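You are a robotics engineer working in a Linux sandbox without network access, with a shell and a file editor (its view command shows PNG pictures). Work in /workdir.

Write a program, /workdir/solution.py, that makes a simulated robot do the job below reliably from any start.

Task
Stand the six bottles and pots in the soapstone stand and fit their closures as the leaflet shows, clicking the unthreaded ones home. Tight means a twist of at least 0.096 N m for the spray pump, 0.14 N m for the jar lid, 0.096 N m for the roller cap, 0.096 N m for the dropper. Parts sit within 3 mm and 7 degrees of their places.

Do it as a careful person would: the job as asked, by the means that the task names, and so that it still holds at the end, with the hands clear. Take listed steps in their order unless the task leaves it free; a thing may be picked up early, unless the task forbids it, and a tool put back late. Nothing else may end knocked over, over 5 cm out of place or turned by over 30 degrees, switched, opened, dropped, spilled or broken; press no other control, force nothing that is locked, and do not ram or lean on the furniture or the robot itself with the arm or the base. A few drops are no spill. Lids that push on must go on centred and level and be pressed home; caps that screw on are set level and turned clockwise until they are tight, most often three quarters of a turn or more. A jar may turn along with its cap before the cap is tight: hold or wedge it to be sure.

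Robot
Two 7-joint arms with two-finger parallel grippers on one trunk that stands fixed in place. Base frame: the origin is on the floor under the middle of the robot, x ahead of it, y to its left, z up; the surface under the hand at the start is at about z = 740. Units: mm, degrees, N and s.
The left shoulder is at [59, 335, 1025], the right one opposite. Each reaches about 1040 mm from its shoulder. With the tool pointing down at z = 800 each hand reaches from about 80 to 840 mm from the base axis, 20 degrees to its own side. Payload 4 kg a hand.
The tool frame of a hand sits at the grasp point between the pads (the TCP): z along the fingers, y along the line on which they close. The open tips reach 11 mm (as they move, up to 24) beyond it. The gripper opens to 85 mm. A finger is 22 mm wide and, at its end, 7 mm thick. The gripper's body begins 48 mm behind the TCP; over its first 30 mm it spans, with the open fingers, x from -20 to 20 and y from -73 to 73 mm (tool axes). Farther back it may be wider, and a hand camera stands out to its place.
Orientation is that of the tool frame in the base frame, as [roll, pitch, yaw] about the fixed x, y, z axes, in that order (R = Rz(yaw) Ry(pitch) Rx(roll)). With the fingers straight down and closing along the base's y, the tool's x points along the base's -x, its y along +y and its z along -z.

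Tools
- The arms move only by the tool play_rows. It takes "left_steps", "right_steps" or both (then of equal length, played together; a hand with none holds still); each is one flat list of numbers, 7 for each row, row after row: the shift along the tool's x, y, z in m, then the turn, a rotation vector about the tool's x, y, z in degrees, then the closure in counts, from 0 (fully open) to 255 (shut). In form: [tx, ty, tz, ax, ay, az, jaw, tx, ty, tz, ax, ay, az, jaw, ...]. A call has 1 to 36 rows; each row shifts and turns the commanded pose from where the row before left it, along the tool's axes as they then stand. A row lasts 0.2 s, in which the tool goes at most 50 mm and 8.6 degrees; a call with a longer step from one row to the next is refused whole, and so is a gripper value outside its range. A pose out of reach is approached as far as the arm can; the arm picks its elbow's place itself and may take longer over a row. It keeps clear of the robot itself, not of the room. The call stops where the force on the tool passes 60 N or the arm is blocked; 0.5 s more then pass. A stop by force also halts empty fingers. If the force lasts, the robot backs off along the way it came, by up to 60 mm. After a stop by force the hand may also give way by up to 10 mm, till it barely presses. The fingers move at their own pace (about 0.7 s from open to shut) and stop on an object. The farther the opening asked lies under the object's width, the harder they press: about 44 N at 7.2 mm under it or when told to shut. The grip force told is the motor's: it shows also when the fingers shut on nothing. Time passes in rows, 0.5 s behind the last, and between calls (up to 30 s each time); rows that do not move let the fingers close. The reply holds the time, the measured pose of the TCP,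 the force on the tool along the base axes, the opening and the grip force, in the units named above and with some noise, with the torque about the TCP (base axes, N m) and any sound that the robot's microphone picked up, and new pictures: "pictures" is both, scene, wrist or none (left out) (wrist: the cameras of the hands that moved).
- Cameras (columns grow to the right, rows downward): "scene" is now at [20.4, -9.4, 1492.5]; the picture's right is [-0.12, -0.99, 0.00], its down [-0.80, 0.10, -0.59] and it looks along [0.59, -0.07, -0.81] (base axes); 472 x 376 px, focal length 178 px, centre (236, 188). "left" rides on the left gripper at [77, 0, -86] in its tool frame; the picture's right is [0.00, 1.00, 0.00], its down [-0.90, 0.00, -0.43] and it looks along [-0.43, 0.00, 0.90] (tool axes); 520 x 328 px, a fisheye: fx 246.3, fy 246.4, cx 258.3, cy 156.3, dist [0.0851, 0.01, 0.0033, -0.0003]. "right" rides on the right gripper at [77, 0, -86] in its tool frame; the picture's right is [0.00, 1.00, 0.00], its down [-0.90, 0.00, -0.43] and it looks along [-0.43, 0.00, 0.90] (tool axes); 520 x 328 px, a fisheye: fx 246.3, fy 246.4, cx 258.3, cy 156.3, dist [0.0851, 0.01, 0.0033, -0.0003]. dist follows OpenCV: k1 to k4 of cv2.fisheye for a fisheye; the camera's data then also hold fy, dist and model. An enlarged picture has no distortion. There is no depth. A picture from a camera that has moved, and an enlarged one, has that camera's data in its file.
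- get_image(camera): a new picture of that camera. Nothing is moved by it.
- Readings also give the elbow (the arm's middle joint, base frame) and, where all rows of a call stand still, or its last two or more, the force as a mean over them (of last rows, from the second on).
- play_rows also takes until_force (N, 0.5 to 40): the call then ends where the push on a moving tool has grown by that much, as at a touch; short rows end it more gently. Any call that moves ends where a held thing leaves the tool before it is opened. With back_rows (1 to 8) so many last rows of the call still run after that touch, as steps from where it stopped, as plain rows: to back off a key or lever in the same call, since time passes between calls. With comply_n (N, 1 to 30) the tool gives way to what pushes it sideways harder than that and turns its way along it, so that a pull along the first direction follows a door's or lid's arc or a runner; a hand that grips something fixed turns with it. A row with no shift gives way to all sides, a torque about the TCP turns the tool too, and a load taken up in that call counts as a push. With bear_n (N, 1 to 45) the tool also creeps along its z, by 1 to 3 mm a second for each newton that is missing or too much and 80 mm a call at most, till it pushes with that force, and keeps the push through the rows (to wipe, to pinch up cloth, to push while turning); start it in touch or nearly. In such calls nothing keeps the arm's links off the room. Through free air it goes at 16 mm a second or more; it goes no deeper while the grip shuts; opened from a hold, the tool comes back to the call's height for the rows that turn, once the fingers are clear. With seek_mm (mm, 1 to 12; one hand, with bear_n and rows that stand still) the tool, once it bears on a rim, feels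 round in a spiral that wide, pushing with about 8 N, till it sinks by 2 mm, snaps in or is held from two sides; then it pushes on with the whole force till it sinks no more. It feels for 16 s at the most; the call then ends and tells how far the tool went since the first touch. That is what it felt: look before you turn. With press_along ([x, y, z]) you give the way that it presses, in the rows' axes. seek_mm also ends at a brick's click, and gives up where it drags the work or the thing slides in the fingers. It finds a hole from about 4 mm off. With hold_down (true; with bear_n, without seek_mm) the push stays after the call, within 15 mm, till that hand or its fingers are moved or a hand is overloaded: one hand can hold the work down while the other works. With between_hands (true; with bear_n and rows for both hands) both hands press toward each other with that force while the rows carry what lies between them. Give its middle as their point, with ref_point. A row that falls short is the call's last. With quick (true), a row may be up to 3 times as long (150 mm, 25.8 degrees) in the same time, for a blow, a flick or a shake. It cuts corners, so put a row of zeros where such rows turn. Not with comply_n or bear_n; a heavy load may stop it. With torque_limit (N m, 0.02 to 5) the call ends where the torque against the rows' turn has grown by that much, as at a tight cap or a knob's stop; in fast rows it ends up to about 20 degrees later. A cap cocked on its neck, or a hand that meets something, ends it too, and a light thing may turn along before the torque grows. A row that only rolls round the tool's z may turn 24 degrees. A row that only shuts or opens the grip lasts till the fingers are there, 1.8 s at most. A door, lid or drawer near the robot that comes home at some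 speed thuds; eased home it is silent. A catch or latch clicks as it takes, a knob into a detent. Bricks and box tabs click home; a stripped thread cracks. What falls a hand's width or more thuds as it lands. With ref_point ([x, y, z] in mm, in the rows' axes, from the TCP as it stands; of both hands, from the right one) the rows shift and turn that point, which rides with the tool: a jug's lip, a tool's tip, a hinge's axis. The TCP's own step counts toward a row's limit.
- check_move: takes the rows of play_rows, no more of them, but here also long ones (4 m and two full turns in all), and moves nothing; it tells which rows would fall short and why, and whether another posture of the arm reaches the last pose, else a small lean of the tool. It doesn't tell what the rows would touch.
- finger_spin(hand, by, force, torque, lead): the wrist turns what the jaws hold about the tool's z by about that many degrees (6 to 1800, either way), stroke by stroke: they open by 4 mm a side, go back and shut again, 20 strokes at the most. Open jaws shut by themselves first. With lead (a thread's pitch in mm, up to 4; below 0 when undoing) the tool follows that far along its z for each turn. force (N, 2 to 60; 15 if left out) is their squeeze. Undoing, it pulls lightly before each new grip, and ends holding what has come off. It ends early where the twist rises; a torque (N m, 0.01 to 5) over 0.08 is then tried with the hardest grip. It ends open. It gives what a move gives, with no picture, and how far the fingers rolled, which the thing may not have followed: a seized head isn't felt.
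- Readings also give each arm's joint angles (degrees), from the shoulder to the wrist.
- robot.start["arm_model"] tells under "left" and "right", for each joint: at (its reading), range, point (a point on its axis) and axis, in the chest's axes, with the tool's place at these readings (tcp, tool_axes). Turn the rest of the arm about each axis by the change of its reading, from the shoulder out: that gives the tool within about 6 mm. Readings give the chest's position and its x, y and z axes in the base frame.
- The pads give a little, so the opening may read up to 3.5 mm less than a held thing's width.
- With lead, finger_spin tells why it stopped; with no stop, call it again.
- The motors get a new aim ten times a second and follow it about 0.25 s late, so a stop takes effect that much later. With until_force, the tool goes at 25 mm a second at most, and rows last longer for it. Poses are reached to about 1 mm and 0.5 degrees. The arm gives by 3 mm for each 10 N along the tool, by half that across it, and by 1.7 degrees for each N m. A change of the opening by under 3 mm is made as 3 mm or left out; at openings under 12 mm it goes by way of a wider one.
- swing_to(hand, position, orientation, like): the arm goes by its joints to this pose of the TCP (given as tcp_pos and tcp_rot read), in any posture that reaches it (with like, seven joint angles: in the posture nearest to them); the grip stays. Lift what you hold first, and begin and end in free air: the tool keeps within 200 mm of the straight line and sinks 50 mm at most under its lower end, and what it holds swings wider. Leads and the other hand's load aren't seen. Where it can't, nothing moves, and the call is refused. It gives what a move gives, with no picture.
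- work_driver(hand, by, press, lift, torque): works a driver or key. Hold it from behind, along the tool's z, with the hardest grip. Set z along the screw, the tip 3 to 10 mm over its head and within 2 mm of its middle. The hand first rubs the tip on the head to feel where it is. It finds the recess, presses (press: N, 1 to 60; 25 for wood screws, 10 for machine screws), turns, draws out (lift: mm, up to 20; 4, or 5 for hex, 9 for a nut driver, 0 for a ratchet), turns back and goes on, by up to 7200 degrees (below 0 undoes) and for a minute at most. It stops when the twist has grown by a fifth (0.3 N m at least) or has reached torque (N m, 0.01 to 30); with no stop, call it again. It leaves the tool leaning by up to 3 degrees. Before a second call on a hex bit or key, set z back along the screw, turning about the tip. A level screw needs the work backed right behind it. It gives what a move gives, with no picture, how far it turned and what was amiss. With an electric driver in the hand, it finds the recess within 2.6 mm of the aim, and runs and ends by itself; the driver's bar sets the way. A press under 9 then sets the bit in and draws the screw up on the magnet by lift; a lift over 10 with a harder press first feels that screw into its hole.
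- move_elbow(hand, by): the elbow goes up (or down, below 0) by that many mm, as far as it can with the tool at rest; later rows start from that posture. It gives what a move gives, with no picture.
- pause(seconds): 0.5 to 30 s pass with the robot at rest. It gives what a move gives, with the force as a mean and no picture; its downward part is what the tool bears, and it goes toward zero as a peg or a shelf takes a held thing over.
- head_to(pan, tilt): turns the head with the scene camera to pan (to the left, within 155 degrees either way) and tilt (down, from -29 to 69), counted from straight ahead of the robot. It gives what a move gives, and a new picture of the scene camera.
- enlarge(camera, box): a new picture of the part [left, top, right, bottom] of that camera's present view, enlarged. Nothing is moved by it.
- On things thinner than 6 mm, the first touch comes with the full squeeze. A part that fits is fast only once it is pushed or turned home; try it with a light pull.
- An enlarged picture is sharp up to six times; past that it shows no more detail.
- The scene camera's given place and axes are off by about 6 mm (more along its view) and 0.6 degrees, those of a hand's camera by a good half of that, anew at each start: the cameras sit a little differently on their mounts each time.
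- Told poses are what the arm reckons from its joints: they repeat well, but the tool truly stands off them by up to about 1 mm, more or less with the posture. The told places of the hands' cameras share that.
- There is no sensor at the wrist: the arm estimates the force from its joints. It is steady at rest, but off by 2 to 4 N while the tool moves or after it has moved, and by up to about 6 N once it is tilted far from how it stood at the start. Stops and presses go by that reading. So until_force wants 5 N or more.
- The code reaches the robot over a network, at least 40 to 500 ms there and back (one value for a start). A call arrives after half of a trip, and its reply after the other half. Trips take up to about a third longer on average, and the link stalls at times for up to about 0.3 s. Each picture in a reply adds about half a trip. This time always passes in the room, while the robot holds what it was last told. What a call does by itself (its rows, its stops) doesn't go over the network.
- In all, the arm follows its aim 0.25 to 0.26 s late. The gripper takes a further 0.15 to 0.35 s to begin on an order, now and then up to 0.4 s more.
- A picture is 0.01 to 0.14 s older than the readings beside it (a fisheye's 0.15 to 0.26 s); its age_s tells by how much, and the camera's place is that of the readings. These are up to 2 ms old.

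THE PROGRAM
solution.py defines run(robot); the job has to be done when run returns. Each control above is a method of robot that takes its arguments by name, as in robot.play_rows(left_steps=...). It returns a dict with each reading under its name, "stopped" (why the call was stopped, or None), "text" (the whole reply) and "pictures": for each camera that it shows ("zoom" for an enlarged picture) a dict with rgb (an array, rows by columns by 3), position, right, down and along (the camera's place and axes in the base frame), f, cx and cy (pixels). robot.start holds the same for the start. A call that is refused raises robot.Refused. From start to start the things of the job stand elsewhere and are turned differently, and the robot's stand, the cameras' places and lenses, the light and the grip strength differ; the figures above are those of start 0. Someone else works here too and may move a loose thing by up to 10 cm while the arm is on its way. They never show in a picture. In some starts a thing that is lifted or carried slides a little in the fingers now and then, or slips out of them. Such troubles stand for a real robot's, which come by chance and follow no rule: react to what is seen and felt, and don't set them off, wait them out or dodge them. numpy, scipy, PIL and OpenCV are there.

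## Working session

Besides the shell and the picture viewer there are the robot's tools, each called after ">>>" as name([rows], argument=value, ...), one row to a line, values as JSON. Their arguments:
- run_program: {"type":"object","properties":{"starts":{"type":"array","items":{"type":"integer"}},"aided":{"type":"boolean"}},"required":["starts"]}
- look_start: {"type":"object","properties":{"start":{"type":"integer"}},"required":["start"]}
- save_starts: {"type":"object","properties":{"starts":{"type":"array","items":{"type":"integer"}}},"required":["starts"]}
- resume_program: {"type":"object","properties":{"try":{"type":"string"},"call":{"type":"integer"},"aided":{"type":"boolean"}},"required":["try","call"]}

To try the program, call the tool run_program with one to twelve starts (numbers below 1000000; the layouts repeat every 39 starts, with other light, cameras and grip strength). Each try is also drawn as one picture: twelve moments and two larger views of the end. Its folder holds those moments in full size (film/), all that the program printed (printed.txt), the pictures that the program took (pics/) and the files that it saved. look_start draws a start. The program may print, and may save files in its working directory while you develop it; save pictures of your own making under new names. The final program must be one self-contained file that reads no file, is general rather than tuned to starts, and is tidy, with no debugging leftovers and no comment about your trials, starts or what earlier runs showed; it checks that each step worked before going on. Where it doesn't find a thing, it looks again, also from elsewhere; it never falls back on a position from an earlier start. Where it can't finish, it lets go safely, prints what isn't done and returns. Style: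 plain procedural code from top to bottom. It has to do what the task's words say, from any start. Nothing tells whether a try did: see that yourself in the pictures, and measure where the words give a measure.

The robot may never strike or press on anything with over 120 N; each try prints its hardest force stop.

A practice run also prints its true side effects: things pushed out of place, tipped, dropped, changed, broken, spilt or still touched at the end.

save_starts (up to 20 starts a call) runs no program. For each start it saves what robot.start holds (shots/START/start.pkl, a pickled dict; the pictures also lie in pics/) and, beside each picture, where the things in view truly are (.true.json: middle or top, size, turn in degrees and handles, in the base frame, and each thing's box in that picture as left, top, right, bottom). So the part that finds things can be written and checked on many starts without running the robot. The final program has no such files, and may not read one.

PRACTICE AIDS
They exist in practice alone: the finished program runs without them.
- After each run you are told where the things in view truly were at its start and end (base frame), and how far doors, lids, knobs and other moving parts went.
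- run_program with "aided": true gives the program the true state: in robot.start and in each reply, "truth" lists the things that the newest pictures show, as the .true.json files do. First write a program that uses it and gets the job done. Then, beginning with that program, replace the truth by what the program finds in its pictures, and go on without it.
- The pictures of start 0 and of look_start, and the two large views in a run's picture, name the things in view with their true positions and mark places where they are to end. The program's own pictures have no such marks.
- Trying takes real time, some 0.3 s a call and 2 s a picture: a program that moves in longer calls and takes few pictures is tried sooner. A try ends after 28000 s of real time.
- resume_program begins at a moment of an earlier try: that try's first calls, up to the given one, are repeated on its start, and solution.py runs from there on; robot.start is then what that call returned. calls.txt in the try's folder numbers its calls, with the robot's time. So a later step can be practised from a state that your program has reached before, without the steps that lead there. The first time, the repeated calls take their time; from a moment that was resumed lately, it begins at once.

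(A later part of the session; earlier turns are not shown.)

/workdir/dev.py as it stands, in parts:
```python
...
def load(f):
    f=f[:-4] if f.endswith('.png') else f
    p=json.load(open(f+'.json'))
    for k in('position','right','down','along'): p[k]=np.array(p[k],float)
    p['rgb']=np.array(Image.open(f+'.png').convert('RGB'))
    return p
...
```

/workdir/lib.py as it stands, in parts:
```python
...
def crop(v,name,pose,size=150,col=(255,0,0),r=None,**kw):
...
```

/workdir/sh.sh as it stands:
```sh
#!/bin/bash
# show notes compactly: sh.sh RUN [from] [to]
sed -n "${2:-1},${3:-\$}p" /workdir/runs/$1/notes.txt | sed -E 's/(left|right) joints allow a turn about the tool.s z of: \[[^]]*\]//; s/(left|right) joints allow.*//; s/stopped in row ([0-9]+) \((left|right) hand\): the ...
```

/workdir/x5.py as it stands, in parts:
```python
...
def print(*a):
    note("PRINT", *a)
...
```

>>> run_program(starts=[0,3,4,5,8,12,15,20,22,23,24,25], aided=true)

```text
start 0: the program ran to its end; ended at 2418 s after 1368 calls; force stops 0; side effects: none; picture: runs/021_start0/film.png
truly, at the start (base frame, mm): soapstone stand middle [531.0, -63.0, 751.0], turned -3.0 degrees; rose water bottle middle [810.0, 201.0, 758.0], turned 101.0 degrees; roller bottle middle [411.0, 208.0, 753.0], turned 146.0 degrees; almond oil bottle middle [736.0, -512.0, 784.0], turned -90.0 degrees; cream jar middle [586.0, 332.0, 766.0], turned -44.0 degrees; kohl pot middle [653.0, -353.0, 770.0], turned -108.0 degrees; powder shaker middle [497.0, -544.0, 781.0], turned 42.0 degrees; inner disc middle [630.0, 140.0, 757.0], turned 76.0 degrees; spray pump middle [658.0, 337.0, 752.0], turned -75.0 degrees; spray nozzle middle [557.0, 127.0, 757.0], turned -4.0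 degrees; spray cap middle [567.0, 75.0, 763.0], turned 165.0 degrees; jar lid middle [711.0, -145.0, 752.0], turned 129.0 degrees; roller ball insert middle [474.0, 271.0, 758.0], turned -108.0 degrees; roller cap middle [472.0, 102.0, 762.0], turned 174.0 degrees; dropper middle [607.0, -616.0, 753.0], turned 106.0 degrees; sifter middle [446.0, -478.0, 747.0], turned -147.0 degrees
truly, at the end (base frame, mm): soapstone stand middle [531.0, -63.0, 751.0], turned -3.0 degrees; rose water bottle middle [451.0, -21.0, 793.0], turned -2.0 degrees; roller bottle middle [533.0, -26.0, 786.0], turned -4.0 degrees; almond oil bottle middle [615.0, -31.0, 784.0], turned -3.0 degrees; cream jar middle [447.0, -90.0, 767.0], turned -92.0 degrees; kohl pot middle [530.0, -93.0, 770.0], turned -2.0 degrees; powder shaker middle [611.0, -98.0, 781.0], turned -3.0 degrees; inner disc middle [447.0, -90.0, 787.0], turned 38.0 degrees; spray pump middle [451.0, -21.0, 808.0], turned 123.0 degrees; spray nozzle middle [451.0, -21.0, 855.0], turned 113.0 degrees; spray cap middle [451.0, -21.0, 853.0], turned 147.0 degrees; jar lid middle [447.0, -90.0, 787.0], turned 50.0 degrees; roller ball insert middle [533.0, -26.0, 826.0], turned -32.0 degrees; roller cap middle [533.0, -26.0, 826.0], turned -67.0 degrees; dropper middle [615.0, -31.0, 804.0], turned -169.0 degrees; sifter middle [611.0, -98.0, 813.0], turned 14.0 degrees
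not done: [] 185 295

start 3: the program ran to its end; ended at 3007 s after 2179 calls; force stops 0; side effects: none; picture: runs/021_start3/film.png
truly, at the start (base frame, mm): soapstone stand middle [659.0, -111.0, 751.0], turned 75.0 degrees; rose water bottle middle [677.0, 214.0, 793.0], turned 9.0 degrees; roller bottle middle [476.0, 232.0, 786.0], turned -163.0 degrees; almond oil bottle middle [590.0, -613.0, 756.0], turned -99.0 degrees; cream jar middle [592.0, 335.0, 765.0], turned -116.0 degrees; kohl pot middle [599.0, -336.0, 770.0], turned -147.0 degrees; powder shaker middle [517.0, -472.0, 781.0], turned -138.0 degrees; inner disc middle [730.0, 130.0, 757.0], turned -170.0 degrees; spray pump middle [558.0, 251.0, 762.0], turned -69.0 degrees; spray nozzle middle [743.0, 229.0, 757.0], turned -85.0 degrees; spray cap middle [676.0, 85.0, 763.0], turned 1.0 degrees; jar lid middle [613.0, 100.0, 762.0], turned -90.0 degrees; roller ball insert middle [547.0, 177.0, 758.0], turned 63.0 degrees; roller cap middle [547.0, 101.0, 762.0], turned 21.0 degrees; dropper middle [665.0, -510.0, 763.0], turned 162.0 degrees; sifter middle [451.0, -513.0, 751.0], turned -11.0 degrees
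truly, at the end (base frame, mm): soapstone stand middle [659.0, -111.0, 751.0], turned 75.0 degrees; rose water bottle middle [602.0, -181.0, 793.0], turned 75.0 degrees; roller bottle middle [624.0, -101.0, 786.0], turned 74.0 degrees; almond oil bottle middle [645.0, -22.0, 784.0], turned 75.0 degrees; cream jar middle [667.0, -198.0, 767.0], turned 165.0 degrees; kohl pot middle [690.0, -118.0, 770.0], turned 75.0 degrees; powder shaker middle [711.0, -40.0, 781.0], turned 76.0 degrees; inner disc middle [731.0, 132.0, 757.0], turned -169.0 degrees; spray pump middle [602.0, -181.0, 808.0], turned 106.0 degrees; spray nozzle middle [602.0, -181.0, 856.0], turned -37.0 degrees; spray cap middle [602.0, -181.0, 853.0], turned 30.0 degrees; jar lid middle [613.0, 100.0, 762.0], turned -90.0 degrees; roller ball insert middle [624.0, -101.0, 826.0], turned -172.0 degrees; roller cap middle [501.0, 101.0, 765.0], turned -119.0 degrees; dropper middle [645.0, -22.0, 804.0], turned 171.0 degrees; sifter middle [711.0, -40.0, 813.0], turned -177.0 degrees
not done: ['roller cap', 'inner disc', 'jar lid'] 264 266

start 4: the program ran to its end; ended at 2770 s after 1610 calls; force stops 0; side effects: face towel was pushed out of place; picture: runs/021_start4/film.png
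truly, at the start (base frame, mm): soapstone stand middle [580.0, -101.0, 751.0], turned -89.0 degrees; rose water bottle middle [816.0, 201.0, 758.0], turned 84.0 degrees; roller bottle middle [432.0, 318.0, 776.0], turned -19.0 degrees; almond oil bottle middle [599.0, -604.0, 756.0], turned -100.0 degrees; cream jar middle [603.0, 194.0, 767.0], turned 138.0 degrees; kohl pot middle [761.0, -408.0, 770.0], turned -91.0 degrees; powder shaker middle [438.0, -417.0, 771.0], turned 32.0 degrees; inner disc middle [685.0, 202.0, 757.0], turned -10.0 degrees; spray pump middle [765.0, 268.0, 762.0], turned -57.0 degrees; spray nozzle middle [591.0, 361.0, 747.0], turned -64.0 degrees; spray cap middle [707.0, -8.0, 753.0], turned 39.0 degrees; jar lid middle [650.0, 104.0, 762.0], turned -176.0 degrees; roller ball insert middle [435.0, 262.0, 748.0], turned -64.0 degrees; roller cap middle [420.0, 193.0, 752.0], turned 176.0 degrees; dropper middle [683.0, -468.0, 763.0], turned -63.0 degrees; sifter middle [539.0, -417.0, 757.0], turned -94.0 degrees
truly, at the end (base frame, mm): soapstone stand middle [580.0, -101.0, 751.0], turned -89.0 degrees; rose water bottle middle [616.0, -18.0, 793.0], turned -90.0 degrees; roller bottle middle [617.0, -100.0, 786.0], turned -90.0 degrees; almond oil bottle middle [618.0, -182.0, 784.0], turned -87.0 degrees; cream jar middle [547.0, -20.0, 767.0], turned -177.0 degrees; kohl pot middle [548.0, -101.0, 770.0], turned -89.0 degrees; powder shaker middle [550.0, -184.0, 781.0], turned -88.0 degrees; inner disc middle [547.0, -20.0, 787.0], turned -23.0 degrees; spray pump middle [616.0, -18.0, 808.0], turned 104.0 degrees; spray nozzle middle [616.0, -18.0, 855.0], turned 176.0 degrees; spray cap middle [616.0, -18.0, 853.0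], turned 26.0 degrees; jar lid middle [547.0, -20.0, 787.0], turned 81.0 degrees; roller ball insert middle [617.0, -100.0, 826.0], turned 159.0 degrees; roller cap middle [617.0, -100.0, 826.0], turned 59.0 degrees; dropper middle [618.0, -182.0, 804.0], turned -61.0 degrees; sifter middle [550.0, -184.0, 813.0], turned -92.0 degrees
not done: [] 158 303

start 5: the program ran to its end; ended at 2435 s after 1343 calls; force stops 0; side effects: none; picture: runs/021_start5/film.png
truly, at the start (base frame, mm): soapstone stand middle [579.0, -122.0, 751.0], turned 17.0 degrees; rose water bottle middle [597.0, 158.0, 793.0], turned 140.0 degrees; roller bottle middle [475.0, 285.0, 786.0], turned 180.0 degrees; almond oil bottle middle [688.0, -445.0, 784.0], turned -137.0 degrees; cream jar middle [567.0, 305.0, 767.0], turned 126.0 degrees; kohl pot middle [721.0, -357.0, 770.0], turned 75.0 degrees; powder shaker middle [421.0, -436.0, 771.0], turned -150.0 degrees; inner disc middle [658.0, 334.0, 754.0], turned -91.0 degrees; spray pump middle [689.0, 234.0, 762.0], turned 175.0 degrees; spray nozzle middle [631.0, 236.0, 757.0], turned -177.0 degrees; spray cap middle [678.0, 33.0, 753.0], turned -142.0 degrees; jar lid middle [590.0, 71.0, 762.0], turned 149.0 degrees; roller ball insert middle [431.0, 86.0, 748.0], turned -106.0 degrees; roller cap middle [411.0, 129.0, 752.0], turned 157.0 degrees; dropper middle [693.0, -524.0, 763.0], turned 55.0 degrees; sifter middle [498.0, -530.0, 757.0], turned 33.0 degrees
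truly, at the end (base frame, mm): soapstone stand middle [579.0, -122.0, 751.0], turned 17.0 degrees; rose water bottle middle [489.0, -111.0, 793.0], turned 17.0 degrees; roller bottle middle [568.0, -86.0, 786.0], turned 16.0 degrees; almond oil bottle middle [646.0, -63.0, 784.0], turned 17.0 degrees; cream jar middle [509.0, -176.0, 767.0], turned 110.0 degrees; kohl pot middle [588.0, -151.0, 770.0], turned 18.0 degrees; powder shaker middle [666.0, -127.0, 781.0], turned 17.0 degrees; inner disc middle [509.0, -176.0, 787.0], turned 14.0 degrees; spray pump middle [489.0, -111.0, 808.0], turned 7.0 degrees; spray nozzle middle [489.0, -111.0, 855.0], turned 112.0 degrees; spray cap middle [489.0, -111.0, 853.0], turned -138.0 degrees; jar lid middle [509.0, -176.0, 787.0], turned 64.0 degrees; roller ball insert middle [568.0, -86.0, 826.0], turned -70.0 degrees; roller cap middle [568.0, -86.0, 826.0], turned 101.0 degrees; dropper middle [646.0, -63.0, 804.0], turned 165.0 degrees; shaker cap middle [666.0, -127.0, 814.0], turned 162.0 degrees
not done: [] 159 301

start 8: the program ran to its end; ended at 2247 s after 1193 calls; force stops 0; side effects: none; picture: runs/021_start8/film.png
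truly, at the start (base frame, mm): soapstone stand middle [522.0, -134.0, 751.0], turned 18.0 degrees; rose water bottle middle [737.0, 287.0, 793.0], turned -108.0 degrees; roller bottle middle [540.0, 259.0, 786.0], turned -162.0 degrees; almond oil bottle middle [564.0, -530.0, 784.0], turned -89.0 degrees; cream jar middle [610.0, 325.0, 767.0], turned 77.0 degrees; kohl pot middle [602.0, -348.0, 770.0], turned 127.0 degrees; powder shaker middle [483.0, -584.0, 775.0], turned 80.0 degrees; inner disc middle [707.0, 117.0, 757.0], turned 68.0 degrees; spray pump middle [757.0, 204.0, 762.0], turned -62.0 degrees; spray nozzle middle [665.0, 214.0, 757.0], turned 58.0 degrees; spray cap middle [696.0, -152.0, 753.0], turned -71.0 degrees; jar lid middle [728.0, -34.0, 752.0], turned 22.0 degrees; roller ball insert middle [423.0, 216.0, 748.0], turned -37.0 degrees; roller cap middle [515.0, 323.0, 762.0], turned 178.0 degrees; dropper middle [587.0, -459.0, 763.0], turned 132.0 degrees; sifter middle [545.0, -288.0, 757.0], turned 71.0 degrees
truly, at the end (base frame, mm): soapstone stand middle [522.0, -134.0, 751.0], turned 18.0 degrees; rose water bottle middle [433.0, -124.0, 793.0], turned 19.0 degrees; roller bottle middle [511.0, -99.0, 786.0], turned 16.0 degrees; almond oil bottle middle [588.0, -73.0, 784.0], turned 17.0 degrees; cream jar middle [454.0, -189.0, 767.0], turned -68.0 degrees; kohl pot middle [532.0, -164.0, 770.0], turned 18.0 degrees; powder shaker middle [610.0, -138.0, 781.0], turned 18.0 degrees; inner disc middle [454.0, -190.0, 787.0], turned -1.0 degrees; spray pump middle [433.0, -124.0, 808.0], turned 80.0 degrees; spray nozzle middle [433.0, -124.0, 855.0], turned -27.0 degrees; spray cap middle [433.0, -124.0, 853.0], turned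 -97.0 degrees; jar lid middle [454.0, -189.0, 787.0], turned -48.0 degrees; roller ball insert middle [511.0, -99.0, 826.0], turned 83.0 degrees; roller cap middle [511.0, -99.0, 826.0], turned -169.0 degrees; dropper middle [588.0, -73.0, 804.0], turned -126.0 degrees; sifter middle [610.0, -138.0, 813.0], turned 74.0 degrees
not done: [] 112 300

start 12: the program ran to its end; ended at 2766 s after 1337 calls; force stops 0; side effects: none; picture: runs/021_start12/film.png
truly, at the start (base frame, mm): soapstone stand middle [576.0, -136.0, 751.0], turned 178.0 degrees; rose water bottle middle [685.0, 238.0, 793.0], turned 178.0 degrees; roller bottle middle [434.0, 158.0, 776.0], turned -54.0 degrees; almond oil bottle middle [603.0, -530.0, 784.0], turned 88.0 degrees; cream jar middle [573.0, 232.0, 767.0], turned -172.0 degrees; kohl pot middle [693.0, -353.0, 770.0], turned 81.0 degrees; powder shaker middle [504.0, -507.0, 781.0], turned -64.0 degrees; inner disc middle [697.0, 332.0, 754.0], turned -54.0 degrees; spray pump middle [763.0, 333.0, 752.0], turned -86.0 degrees; spray nozzle middle [775.0, 167.0, 747.0], turned -98.0 degrees; spray cap middle [753.0, -41.0, 753.0], turned 90.0 degrees; jar lid middle [600.0, 70.0, 762.0], turned 42.0 degrees; roller ball insert middle [418.0, 223.0, 748.0], turned -33.0 degrees; roller cap middle [523.0, 142.0, 762.0], turned 5.0 degrees; dropper middle [806.0, -426.0, 753.0], turned -161.0 degrees; sifter middle [419.0, -507.0, 747.0], turned 142.0 degrees
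truly, at the end (base frame, mm): soapstone stand middle [576.0, -136.0, 751.0], turned 178.0 degrees; rose water bottle middle [657.0, -177.0, 793.0], turned 179.0 degrees; roller bottle middle [574.0, -174.0, 786.0], turned 178.0 degrees; almond oil bottle middle [492.0, -169.0, 784.0], turned 178.0 degrees; cream jar middle [659.0, -108.0, 767.0], turned 180.0 degrees; kohl pot middle [578.0, -105.0, 770.0], turned 178.0 degrees; powder shaker middle [496.0, -101.0, 781.0], turned 178.0 degrees; inner disc middle [660.0, -109.0, 787.0], turned 164.0 degrees; spray pump middle [657.0, -177.0, 808.0], turned -90.0 degrees; spray nozzle middle [657.0, -177.0, 855.0], turned -160.0 degrees; spray cap middle [657.0, -177.0, 853.0], turned -17.0 degrees; jar lid middle [659.0, -108.0, 787.0], turned 11.0 degrees; roller ball insert middle [574.0, -174.0, 826.0], turned 83.0 degrees; roller cap middle [574.0, -174.0, 826.0], turned -91.0 degrees; dropper middle [492.0, -169.0, 804.0], turned 66.0 degrees; sifter middle [496.0, -101.0, 813.0], turned 154.0 degrees
not done: [] 156 293

start 15: the program ran to its end; ended at 2247 s after 1357 calls; force stops 0; side effects: none; picture: runs/021_start15/film.png
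truly, at the start (base frame, mm): soapstone stand middle [522.0, -101.0, 751.0], turned 162.0 degrees; rose water bottle middle [676.0, 305.0, 793.0], turned -33.0 degrees; roller bottle middle [441.0, 229.0, 776.0], turned -22.0 degrees; almond oil bottle middle [575.0, -479.0, 784.0], turned -26.0 degrees; cream jar middle [639.0, 190.0, 767.0], turned 1.0 degrees; kohl pot middle [645.0, -432.0, 770.0], turned 174.0 degrees; powder shaker middle [510.0, -540.0, 781.0], turned 79.0 degrees; inner disc middle [766.0, 286.0, 755.0], turned -64.0 degrees; spray pump middle [571.0, 218.0, 762.0], turned 104.0 degrees; spray nozzle middle [674.0, 255.0, 757.0], turned -53.0 degrees; spray cap middle [727.0, -45.0, 753.0], turned 100.0 degrees; jar lid middle [739.0, -170.0, 752.0], turned 116.0 degrees; roller ball insert middle [516.0, 355.0, 748.0], turned 72.0 degrees; roller cap middle [474.0, 275.0, 762.0], turned -180.0 degrees; dropper middle [565.0, -397.0, 763.0], turned -114.0 degrees; sifter middle [456.0, -455.0, 753.0], turned -99.0 degrees
truly, at the end (base frame, mm): soapstone stand middle [522.0, -101.0, 751.0], turned 162.0 degrees; rose water bottle middle [589.0, -162.0, 793.0], turned 162.0 degrees; roller bottle middle [510.0, -136.0, 786.0], turned 161.0 degrees; almond oil bottle middle [432.0, -111.0, 784.0], turned 163.0 degrees; cream jar middle [610.0, -97.0, 767.0], turned -107.0 degrees; kohl pot middle [531.0, -71.0, 770.0], turned 162.0 degrees; powder shaker middle [454.0, -46.0, 781.0], turned 161.0 degrees; inner disc middle [610.0, -97.0, 787.0], turned -61.0 degrees; spray pump middle [589.0, -162.0, 808.0], turned 90.0 degrees; spray nozzle middle [589.0, -162.0, 855.0], turned -132.0 degrees; spray cap middle [589.0, -162.0,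 853.0], turned 53.0 degrees; jar lid middle [610.0, -97.0, 787.0], turned -7.0 degrees; roller ball insert middle [510.0, -136.0, 826.0], turned -128.0 degrees; roller cap middle [510.0, -136.0, 826.0], turned -168.0 degrees; dropper middle [432.0, -111.0, 804.0], turned -87.0 degrees; sifter middle [454.0, -46.0, 813.0], turned 17.0 degrees
not done: [] 133 297

start 20: the program ran to its end; ended at 2831 s after 2079 calls; force stops 0; side effects: none; picture: runs/021_start20/film.png
truly, at the start (base frame, mm): soapstone stand middle [669.0, -109.0, 751.0], turned -3.0 degrees; rose water bottle middle [692.0, 329.0, 793.0], turned -77.0 degrees; roller bottle middle [481.0, 270.0, 776.0], turned 109.0 degrees; almond oil bottle middle [710.0, -421.0, 784.0], turned 147.0 degrees; cream jar middle [708.0, 163.0, 767.0], turned 74.0 degrees; kohl pot middle [765.0, -320.0, 770.0], turned 65.0 degrees; powder shaker middle [596.0, -268.0, 781.0], turned 36.0 degrees; inner disc middle [677.0, 265.0, 757.0], turned 6.0 degrees; spray pump middle [610.0, 264.0, 762.0], turned -144.0 degrees; spray nozzle middle [827.0, 194.0, 747.0], turned 90.0 degrees; spray cap middle [785.0, 140.0, 763.0], turned -122.0 degrees; jar lid middle [762.0, 60.0, 752.0], turned -162.0 degrees; roller ball insert middle [489.0, 194.0, 748.0], turned -51.0 degrees; roller cap middle [527.0, 399.0, 755.0], turned 92.0 degrees; dropper middle [614.0, -356.0, 762.0], turned -36.0 degrees; sifter middle [481.0, -448.0, 747.0], turned 109.0 degrees
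truly, at the end (base frame, mm): soapstone stand middle [669.0, -109.0, 751.0], turned -3.0 degrees; rose water bottle middle [589.0, -68.0, 793.0], turned -2.0 degrees; roller bottle middle [672.0, -72.0, 786.0], turned -3.0 degrees; almond oil bottle middle [754.0, -77.0, 784.0], turned -2.0 degrees; cream jar middle [586.0, -136.0, 767.0], turned 1.0 degrees; kohl pot middle [668.0, -139.0, 770.0], turned -3.0 degrees; powder shaker middle [750.0, -144.0, 781.0], turned -3.0 degrees; inner disc middle [586.0, -136.0, 787.0], turned 9.0 degrees; spray pump middle [589.0, -68.0, 808.0], turned 90.0 degrees; spray nozzle middle [827.0, 194.0, 747.0], turned 90.0 degrees; spray cap middle [785.0, 140.0, 763.0], turned -122.0 degrees; jar lid middle [586.0, -136.0, 787.0], turned 80.0 degrees; roller ball insert middle [672.0, -72.0, 826.0], turned -172.0 degrees; roller cap middle [527.0, 399.0, 755.0], turned 92.0 degrees; dropper middle [754.0, -77.0, 804.0], turned 164.0 degrees; shaker cap middle [750.0, -144.0, 814.0], turned -142.0 degrees
not done: ['spray nozzle', 'spray cap', 'roller cap'] 208 306

start 22: the program ran to its end; ended at 2398 s after 1429 calls; force stops 0; side effects: none; picture: runs/021_start22/film.png
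truly, at the start (base frame, mm): soapstone stand middle [514.0, -68.0, 751.0], turned 6.0 degrees; rose water bottle middle [758.0, 238.0, 793.0], turned 88.0 degrees; roller bottle middle [476.0, 113.0, 786.0], turned 101.0 degrees; almond oil bottle middle [769.0, -603.0, 756.0], turned 137.0 degrees; cream jar middle [606.0, 117.0, 767.0], turned -133.0 degrees; kohl pot middle [581.0, -396.0, 770.0], turned -29.0 degrees; powder shaker middle [470.0, -505.0, 781.0], turned 87.0 degrees; inner disc middle [590.0, 192.0, 757.0], turned 165.0 degrees; spray pump middle [650.0, 250.0, 762.0], turned 1.0 degrees; spray nozzle middle [696.0, 308.0, 757.0], turned -56.0 degrees; spray cap middle [686.0, -161.0, 753.0], turned 151.0 degrees; jar lid middle [712.0, -61.0, 752.0], turned 55.0 degrees; roller ball insert middle [450.0, 219.0, 748.0], turned 33.0 degrees; roller cap middle [434.0, 307.0, 755.0], turned -179.0 degrees; dropper middle [731.0, -441.0, 762.0], turned -111.0 degrees; sifter middle [459.0, -448.0, 755.0], turned -177.0 degrees
truly, at the end (base frame, mm): soapstone stand middle [514.0, -68.0, 751.0], turned 6.0 degrees; rose water bottle middle [429.0, -40.0, 793.0], turned 7.0 degrees; roller bottle middle [510.0, -32.0, 786.0], turned 7.0 degrees; almond oil bottle middle [592.0, -23.0, 784.0], turned 96.0 degrees; cream jar middle [436.0, -108.0, 767.0], turned -171.0 degrees; kohl pot middle [518.0, -99.0, 770.0], turned 6.0 degrees; powder shaker middle [599.0, -90.0, 781.0], turned 6.0 degrees; inner disc middle [436.0, -107.0, 787.0], turned 82.0 degrees; spray pump middle [429.0, -40.0, 808.0], turned 96.0 degrees; spray nozzle middle [429.0, -40.0, 855.0], turned -111.0 degrees; spray cap middle [429.0, -40.0, 853.0], turned -160.0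 degrees; jar lid middle [436.0, -108.0, 787.0], turned 19.0 degrees; roller ball insert middle [510.0, -32.0, 826.0], turned 45.0 degrees; roller cap middle [510.0, -32.0, 826.0], turned 37.0 degrees; dropper middle [592.0, -23.0, 804.0], turned -89.0 degrees; sifter middle [599.0, -90.0, 813.0], turned -51.0 degrees
not done: [] 171 278

start 23: the program ran to its end; ended at 2262 s after 1285 calls; force stops 0; side effects: none; picture: runs/021_start23/film.png
truly, at the start (base frame, mm): soapstone stand middle [577.0, -13.0, 751.0], turned 124.0 degrees; rose water bottle middle [772.0, 274.0, 793.0], turned 119.0 degrees; roller bottle middle [595.0, 256.0, 786.0], turned -31.0 degrees; almond oil bottle middle [672.0, -440.0, 784.0], turned -62.0 degrees; cream jar middle [660.0, 434.0, 765.0], turned 50.0 degrees; kohl pot middle [627.0, -313.0, 770.0], turned -140.0 degrees; powder shaker middle [481.0, -314.0, 771.0], turned -126.0 degrees; inner disc middle [712.0, 354.0, 757.0], turned -23.0 degrees; spray pump middle [814.0, 383.0, 762.0], turned 46.0 degrees; spray nozzle middle [640.0, 362.0, 757.0], turned -123.0 degrees; spray cap middle [716.0, 200.0, 763.0], turned -115.0 degrees; jar lid middle [748.0, 116.0, 752.0], turned -104.0 degrees; roller ball insert middle [498.0, 395.0, 748.0], turned 142.0 degrees; roller cap middle [482.0, 225.0, 752.0], turned 156.0 degrees; dropper middle [712.0, -372.0, 762.0], turned -85.0 degrees; sifter middle [528.0, -394.0, 757.0], turned 3.0 degrees
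truly, at the end (base frame, mm): soapstone stand middle [577.0, -13.0, 751.0], turned 124.0 degrees; rose water bottle middle [592.0, -101.0, 793.0], turned 125.0 degrees; roller bottle middle [546.0, -33.0, 786.0], turned 124.0 degrees; almond oil bottle middle [500.0, 35.0, 784.0], turned 125.0 degrees; cream jar middle [648.0, -63.0, 767.0], turned 36.0 degrees; kohl pot middle [603.0, 4.0, 770.0], turned 124.0 degrees; powder shaker middle [557.0, 73.0, 781.0], turned 123.0 degrees; inner disc middle [649.0, -63.0, 787.0], turned -45.0 degrees; spray pump middle [592.0, -101.0, 808.0], turned 65.0 degrees; spray nozzle middle [592.0, -101.0, 855.0], turned -104.0 degrees; spray cap middle [592.0, -101.0, 853.0], turned -142.0 degrees; jar lid middle [648.0, -63.0, 787.0], turned 156.0 degrees; roller ball insert middle [546.0, -33.0, 826.0], turned 113.0 degrees; roller cap middle [546.0, -33.0, 826.0], turned 65.0 degrees; dropper middle [500.0, 35.0, 804.0], turned -76.0 degrees; sifter middle [557.0, 73.0, 813.0], turned 1.0 degrees
not done: [] 134 309

start 24: the program ran to its end; ended at 4705 s after 2531 calls; force stops 0; side effects: none; picture: runs/021_start24/film.png
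truly, at the start (base frame, mm): soapstone stand middle [572.0, -2.0, 751.0], turned 171.0 degrees; rose water bottle middle [618.0, 210.0, 793.0], turned 151.0 degrees; roller bottle middle [407.0, 380.0, 753.0], turned 108.0 degrees; almond oil bottle middle [555.0, -236.0, 784.0], turned 43.0 degrees; cream jar middle [555.0, 277.0, 767.0], turned 92.0 degrees; kohl pot middle [705.0, -235.0, 770.0], turned 74.0 degrees; powder shaker middle [471.0, -396.0, 781.0], turned -53.0 degrees; inner disc middle [728.0, 252.0, 757.0], turned 78.0 degrees; spray pump middle [675.0, 312.0, 762.0], turned 135.0 degrees; spray nozzle middle [670.0, 415.0, 757.0], turned 68.0 degrees; spray cap middle [563.0, 165.0, 763.0], turned 70.0 degrees; jar lid middle [702.0, 128.0, 757.0], turned 178.0 degrees; roller ball insert middle [441.0, 267.0, 748.0], turned 140.0 degrees; roller cap middle [520.0, 405.0, 762.0], turned -103.0 degrees; dropper middle [647.0, -421.0, 763.0], turned -139.0 degrees; sifter middle [487.0, -464.0, 751.0], turned 62.0 degrees
truly, at the end (base frame, mm): soapstone stand middle [572.0, -2.0, 751.0], turned 171.0 degrees; rose water bottle middle [647.0, -53.0, 793.0], turned 171.0 degrees; roller bottle middle [566.0, -38.0, 786.0], turned 170.0 degrees; almond oil bottle middle [485.0, -26.0, 784.0], turned 171.0 degrees; cream jar middle [658.0, 15.0, 767.0], turned -8.0 degrees; kohl pot middle [577.0, 28.0, 770.0], turned 170.0 degrees; powder shaker middle [497.0, 41.0, 781.0], turned 170.0 degrees; inner disc middle [658.0, 15.0, 787.0], turned 40.0 degrees; spray pump middle [647.0, -53.0, 808.0], turned -83.0 degrees; spray nozzle middle [647.0, -53.0, 855.0], turned -14.0 degrees; spray cap middle [647.0, -53.0, 853.0], turned 78.0 degrees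; jar lid middle [658.0, 15.0, 787.0], turned 153.0 degrees; roller ball insert middle [566.0, -38.0, 826.0], turned -61.0 degrees; roller cap middle [604.0, 331.0, 765.0], turned -103.0 degrees; dropper middle [485.0, -26.0, 804.0], turned -62.0 degrees; shaker cap middle [497.0, 41.0, 814.0], turned -34.0 degrees
not done: ['roller cap'] 324 348

start 25: the program ran to its end; ended at 2412 s after 1461 calls; force stops 0; side effects: none; picture: runs/021_start25/film.png
truly, at the start (base frame, mm): soapstone stand middle [622.0, -105.0, 751.0], turned 93.0 degrees; rose water bottle middle [821.0, 276.0, 758.0], turned 11.0 degrees; roller bottle middle [436.0, 312.0, 776.0], turned 100.0 degrees; almond oil bottle middle [808.0, -532.0, 756.0], turned 173.0 degrees; cream jar middle [718.0, 338.0, 764.0], turned 49.0 degrees; kohl pot middle [578.0, -338.0, 770.0], turned 104.0 degrees; powder shaker middle [482.0, -522.0, 781.0], turned -164.0 degrees; inner disc middle [747.0, 156.0, 757.0], turned 149.0 degrees; spray pump middle [693.0, 226.0, 762.0], turned 85.0 degrees; spray nozzle middle [608.0, 315.0, 757.0], turned 132.0 degrees; spray cap middle [744.0, -24.0, 753.0], turned 88.0 degrees; jar lid middle [594.0, 108.0, 762.0], turned -154.0 degrees; roller ball insert middle [441.0, 177.0, 748.0], turned -163.0 degrees; roller cap middle [503.0, 286.0, 762.0], turned -136.0 degrees; dropper middle [609.0, -586.0, 753.0], turned -135.0 degrees; sifter middle [550.0, -426.0, 757.0], turned 138.0 degrees
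truly, at the end (base frame, mm): soapstone stand middle [622.0, -105.0, 751.0], turned 93.0 degrees; rose water bottle middle [589.0, -189.0, 793.0], turned 93.0 degrees; roller bottle middle [585.0, -107.0, 786.0], turned 92.0 degrees; almond oil bottle middle [581.0, -25.0, 784.0], turned 93.0 degrees; cream jar middle [656.0, -185.0, 767.0], turned 4.0 degrees; kohl pot middle [652.0, -104.0, 770.0], turned 93.0 degrees; powder shaker middle [649.0, -21.0, 781.0], turned 93.0 degrees; inner disc middle [656.0, -185.0, 787.0], turned 139.0 degrees; spray pump middle [589.0, -189.0, 808.0], turned -72.0 degrees; spray nozzle middle [589.0, -189.0, 855.0], turned 30.0 degrees; spray cap middle [589.0, -189.0, 853.0], turned 76.0 degrees; jar lid middle [656.0, -185.0, 787.0], turned 60.0 degrees; roller ball insert middle [585.0, -107.0, 826.0], turned -50.0 degrees; roller cap middle [585.0, -107.0, 826.0], turned -152.0 degrees; dropper middle [581.0, -25.0, 804.0], turned 151.0 degrees; sifter middle [649.0, -21.0, 813.0], turned -174.0 degrees
not done: [] 156 301
```

```bash
cd /workdir; for s in 0 3 4 5 8 12 15 20 22 23 24 25; do echo "=== $s: leant $(grep -c leant runs/021_start$s/trace.txt) LIKE $(grep -c LIKE runs/021_start$s/trace.txt) REFUSED $(grep -c REFUSED runs/021_start$s/notes.txt)"; W=170 ./sh.sh 021_start$s | grep -E "SETBACK|ERROR|missing|hunt|review|nudged|moves" | sed -E 's/ v[0-9]+ / /' | head -24; done
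```

```text
=== 0: leant 0 LIKE 2 REFUSED 2
150 195s missing ()
=== 3: leant 0 LIKE 11 REFUSED 2
154 204s missing (roller cap)
400 608s SETBACK kohl pot the kohl pot is not where it was
428 650s hunt kohl pot <[539.1 -328.4 750.1] t0.1> ()
846 1376s hunt roller cap None (<[500.8 101.5 750.2] t0.0>)
953 1482s hunt roller cap 35 (<[500.4 101. 750.3] t0.0> <[794.4 20.4 751.7] t90.0>)
1051 1586s hunt roller cap -35 <[499.6 100.6 750.1] t0.0> ()
1151 1681s hunt roller cap 0 (<[795. -152.2 751.5] t90.0>)
1163 1703s SETBACK roller cap the roller cap is nowhere to be seen
1179 1726s hunt roller cap None (<[500.7 101.3 750.3] t0.0>)
1287 1834s hunt roller cap 35 (<[500.4 101. 750.3] t0.0> <[794.6 49.9 751.8] t90.0>)
1387 1935s hunt roller cap -35 <[499.9 100.7 750.1] t0.0> ()
1487 2029s hunt roller cap 0 ()
1487 2029s SETBACK roller cap the roller cap is nowhere to be seen
1503 2064s hunt roller cap None (<[500.8 101.1 750.4] t0.0>)
1610 2172s hunt roller cap 35 (<[500.4 101. 750.4] t0.0>)
1696 2258s hunt roller cap -35 <[499.6 100.1 750.1] t0.0> ()
1796 2351s hunt roller cap 0 (<[794.9 -148.8 751.5] t90.0>)
1808 2375s SETBACK roller cap the roller cap is nowhere to be seen
1925 2641s SETBACK inner disc the left hand did not get there: None
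1966 2699s SETBACK inner disc the left hand did not get there: None
2005 2756s SETBACK inner disc the left hand did not get there: None
=== 4: leant 0 LIKE 2 REFUSED 2
150 205s missing ()
1370 2423s SETBACK kohl stick there is no way to grip the kohl stick
=== 5: leant 0 LIKE 0 REFUSED 1
149 207s missing ()
443 703s nudged spray pump [39.47 14.36 0. ] [41.34 14.15 0.72]
475 742s hunt spray pump <[648.4 259.5 763.6] t90.1> ()
834 1485s nudged dropper [39.47 -14.36 0. ] [40.41 -14.46 1.03]
864 1525s hunt dropper <[762.9 -522. 762.2] t90.0> ()
884 1564s nudged dropper [-22. 0. 0.] [-23.28 -0.02 0.32]
904 1601s nudged dropper [39.47 -14.36 0. ] [41.27 -14.5 1.1 ]
=== 8: leant 0 LIKE 1 REFUSED 0
149 223s missing ()
=== 12: leant 0 LIKE 2 REFUSED 0
148 238s missing ()
751 1492s SETBACK roller cap the roller cap is not where it was
=== 15: leant 2 LIKE 2 REFUSED 1
150 186s missing ()
397 563s SETBACK cream jar the left hand did not get there: stopped in row 3 (left hand): the held thing left the tool; the commanded pose is now the measured one
415 587s hunt cream jar <[638.7 190.5 750. ] t0.2> ()
481 680s hunt spray pump <[571.1 186.5 764.1] t90.1> ()
669 1031s SETBACK roller ball insert the left hand did not get there: stopped in row 3 (left hand): the arm was blocked (upper arm on something outside); the command
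690 1080s nudged roller ball insert [-20.67 7.52 0. ] [-22.52 7.63 0.28]
=== 20: leant 0 LIKE 16 REFUSED 0
150 193s missing (roller cap)
323 452s SETBACK roller bottle the roller bottle does not go in
651 1018s SETBACK spray nozzle there is no way to grip the spray nozzle
666 1036s SETBACK spray nozzle there is no way to grip the spray nozzle
683 1060s SETBACK spray nozzle there is no way to grip the spray nozzle
860 1283s hunt roller cap 35 (<[942. 545.4 751.8] t90.0>)
960 1385s hunt roller cap -35 (<[802.2 167. 746.4] t89.4>)
1072 1500s hunt roller cap 0 ()
1072 1500s SETBACK roller cap the roller cap is nowhere to be seen
1167 1590s hunt roller cap 35 ()
1254 1672s hunt roller cap -35 (<[802.3 166.2 745.9] t90.1>)
1368 1784s hunt roller cap 0 ()
1368 1784s SETBACK roller cap the roller cap is nowhere to be seen
1464 1870s hunt roller cap 35 (<[940.6 545.1 751.8] t90.0>)
1566 1973s hunt roller cap -35 (<[802. 166.1 747.5] t89.2>)
1679 2090s hunt roller cap 0 ()
1679 2090s SETBACK roller cap the roller cap is nowhere to be seen
=== 22: leant 0 LIKE 1 REFUSED 3
151 187s missing ()
678 1077s nudged roller ball insert [-20.67 7.52 0. ] [-20.82 8. 2.92]
697 1109s nudged roller ball insert [-7.29 -41.36 0. ] [-7.59 -42.54 0.98]
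1160 2012s nudged kohl stick [-11. -19.05 0. ] [-10.77 -21.41 1.59]
1181 2044s nudged kohl stick [-20.67 7.52 0. ] [-20.47 6.37 3.69]
=== 23: leant 0 LIKE 4 REFUSED 1
151 202s missing ()
611 1029s nudged roller ball insert [-20.67 -7.52 0. ] [-22.4 -7.97 1.34]
640 1066s hunt roller ball insert <[498.9 399.9 750.2] t100.1> ()
=== 24: leant 0 LIKE 17 REFUSED 1
148 257s missing (roller cap)
292 554s SETBACK roller bottle the roller bottle is not where it was
320 603s hunt roller bottle <[366. 413.5 753.3] t90.0> ()
626 1204s nudged spray pump [-7.29 41.36 0. ] [-2.83 12.04 1.17]
978 1980s hunt roller cap None (<[604.1 330.9 749.9] t0.0> <[666. 143.5 779.8] t138.3> <[463.2 316.1 761.7] t90.0> <[710.3 165. 761.7] t74.8>)
1117 2196s hunt roller cap 35 (<[604. 330.5 749.6] t0.0>)
1205 2330s hunt roller cap -35 (<[775.3 179.9 751.7] t90.0> <[743.6 360.9 761.7] t90.0>)
1335 2532s hunt roller cap 0 (<[603.4 330.5 749.7] t0.0>)
1335 2532s SETBACK roller cap the roller cap is nowhere to be seen
1352 2574s hunt roller cap None (<[603.9 330.7 750.2] t0.0> <[462.5 347.2 761.7] t90.0> <[729.3 263.4 777.3] t171.5>)
1488 2779s hunt roller cap 35 <[604.1 330.8 749.7] t0.0> ()
1574 2906s hunt roller cap -35 (<[748.2 269.7 747.6] t89.3> <[775.3 180.4 751.8] t90.0>)
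1700 3105s hunt roller cap 0 (<[603.8 330.6 749.8] t0.0>)
1700 3105s SETBACK roller cap the roller cap is nowhere to be seen
1716 3147s hunt roller cap None (<[604. 330.8 750. ] t0.0> <[666.1 143.4 779.8] t138.3> <[459.9 315.5 758.9] t93.3>)
1854 3360s hunt roller cap 35 <[603.9 330.6 749.7] t0.0> ()
1941 3492s hunt roller cap -35 (<[775.3 188.9 751.8] t90.0> <[743.9 362. 761.7] t90.0>)
2069 3692s hunt roller cap 0 (<[603.7 330.5 749.7] t0.0>)
2069 3692s SETBACK roller cap the roller cap is nowhere to be seen
2331 4326s SETBACK kohl stick the right hand did not get there: stopped in row 3 (right hand): the held thing left the tool; the commanded pose is now the measured o
2348 4358s hunt kohl stick <[605.5 -340.4 757.1] t90.0> ()
=== 25: leant 0 LIKE 3 REFUSED 3
148 182s missing ()
599 870s nudged spray pump [-3.82 -21.67 0. ] [-3.85 -23. 1.58]
1269 2150s nudged kohl stick [11. -19.05 0. ] [12.14 -19.06 1.53]
```

View /workdir/runs/021_start4/film.png

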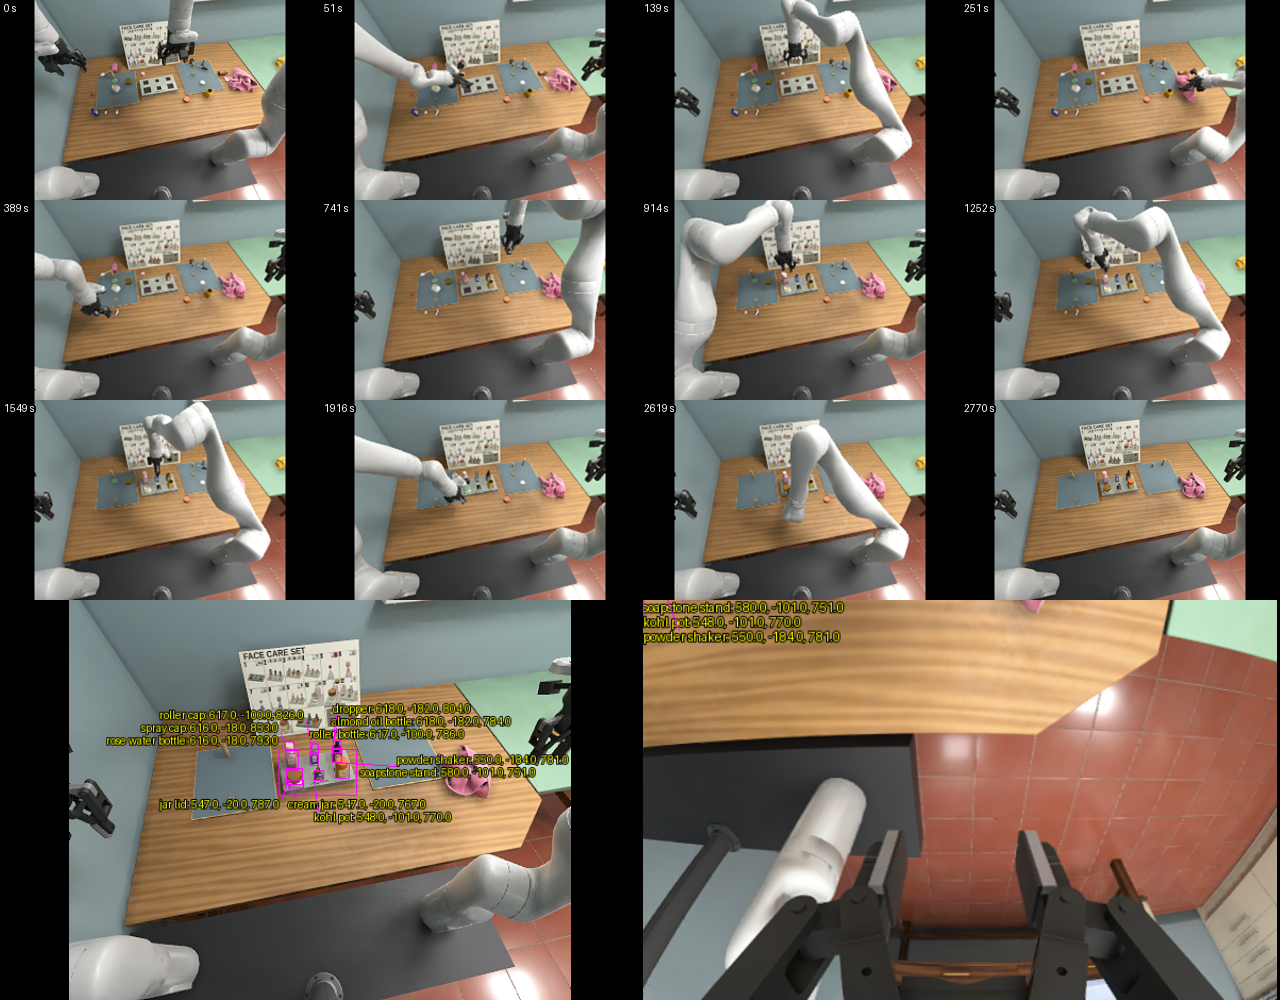

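```bash
cd /workdir && python3 - <<'E'
import glob,json
from PIL import Image, ImageDraw
im=Image.new('RGB',(8*200,5*130))
for s in range(39):
    f=glob.glob(f'shots/{s}/pics/*scene.png')[0]
    a=Image.open(f).convert('RGB').crop((40,60,440,320)).resize((200,130),Image.LANCZOS)
    ImageDraw.Draw(a).text((2,2),str(s),fill=(255,255,0))
    im.paste(a,(s%8*200,s//8*130))
im.save('/tmp/a.png')
names={}
for s in range(39):
    for f in glob.glob(f'shots/{s}/pics/*.true.json'):
        T=json.load(open(f));T=T if isinstance(T,list) else T.get('things',T)
        for t in T: names.setdefault(t['name'],set()).add(s)
print({k:len(v) for k,v in names.items()})
E
```

```text
{'soapstone stand': 39, 'rose water bottle': 39, 'roller bottle': 39, 'almond oil bottle': 39, 'cream jar': 39, 'kohl pot': 39, 'powder shaker': 39, 'inner disc': 39, 'spray pump': 39, 'spray nozzle': 39, 'spray cap': 38, 'jar lid': 39, 'roller ball insert': 39, 'roller cap': 39, 'dropper': 39, 'sifter': 39, 'shaker cap': 1}
```

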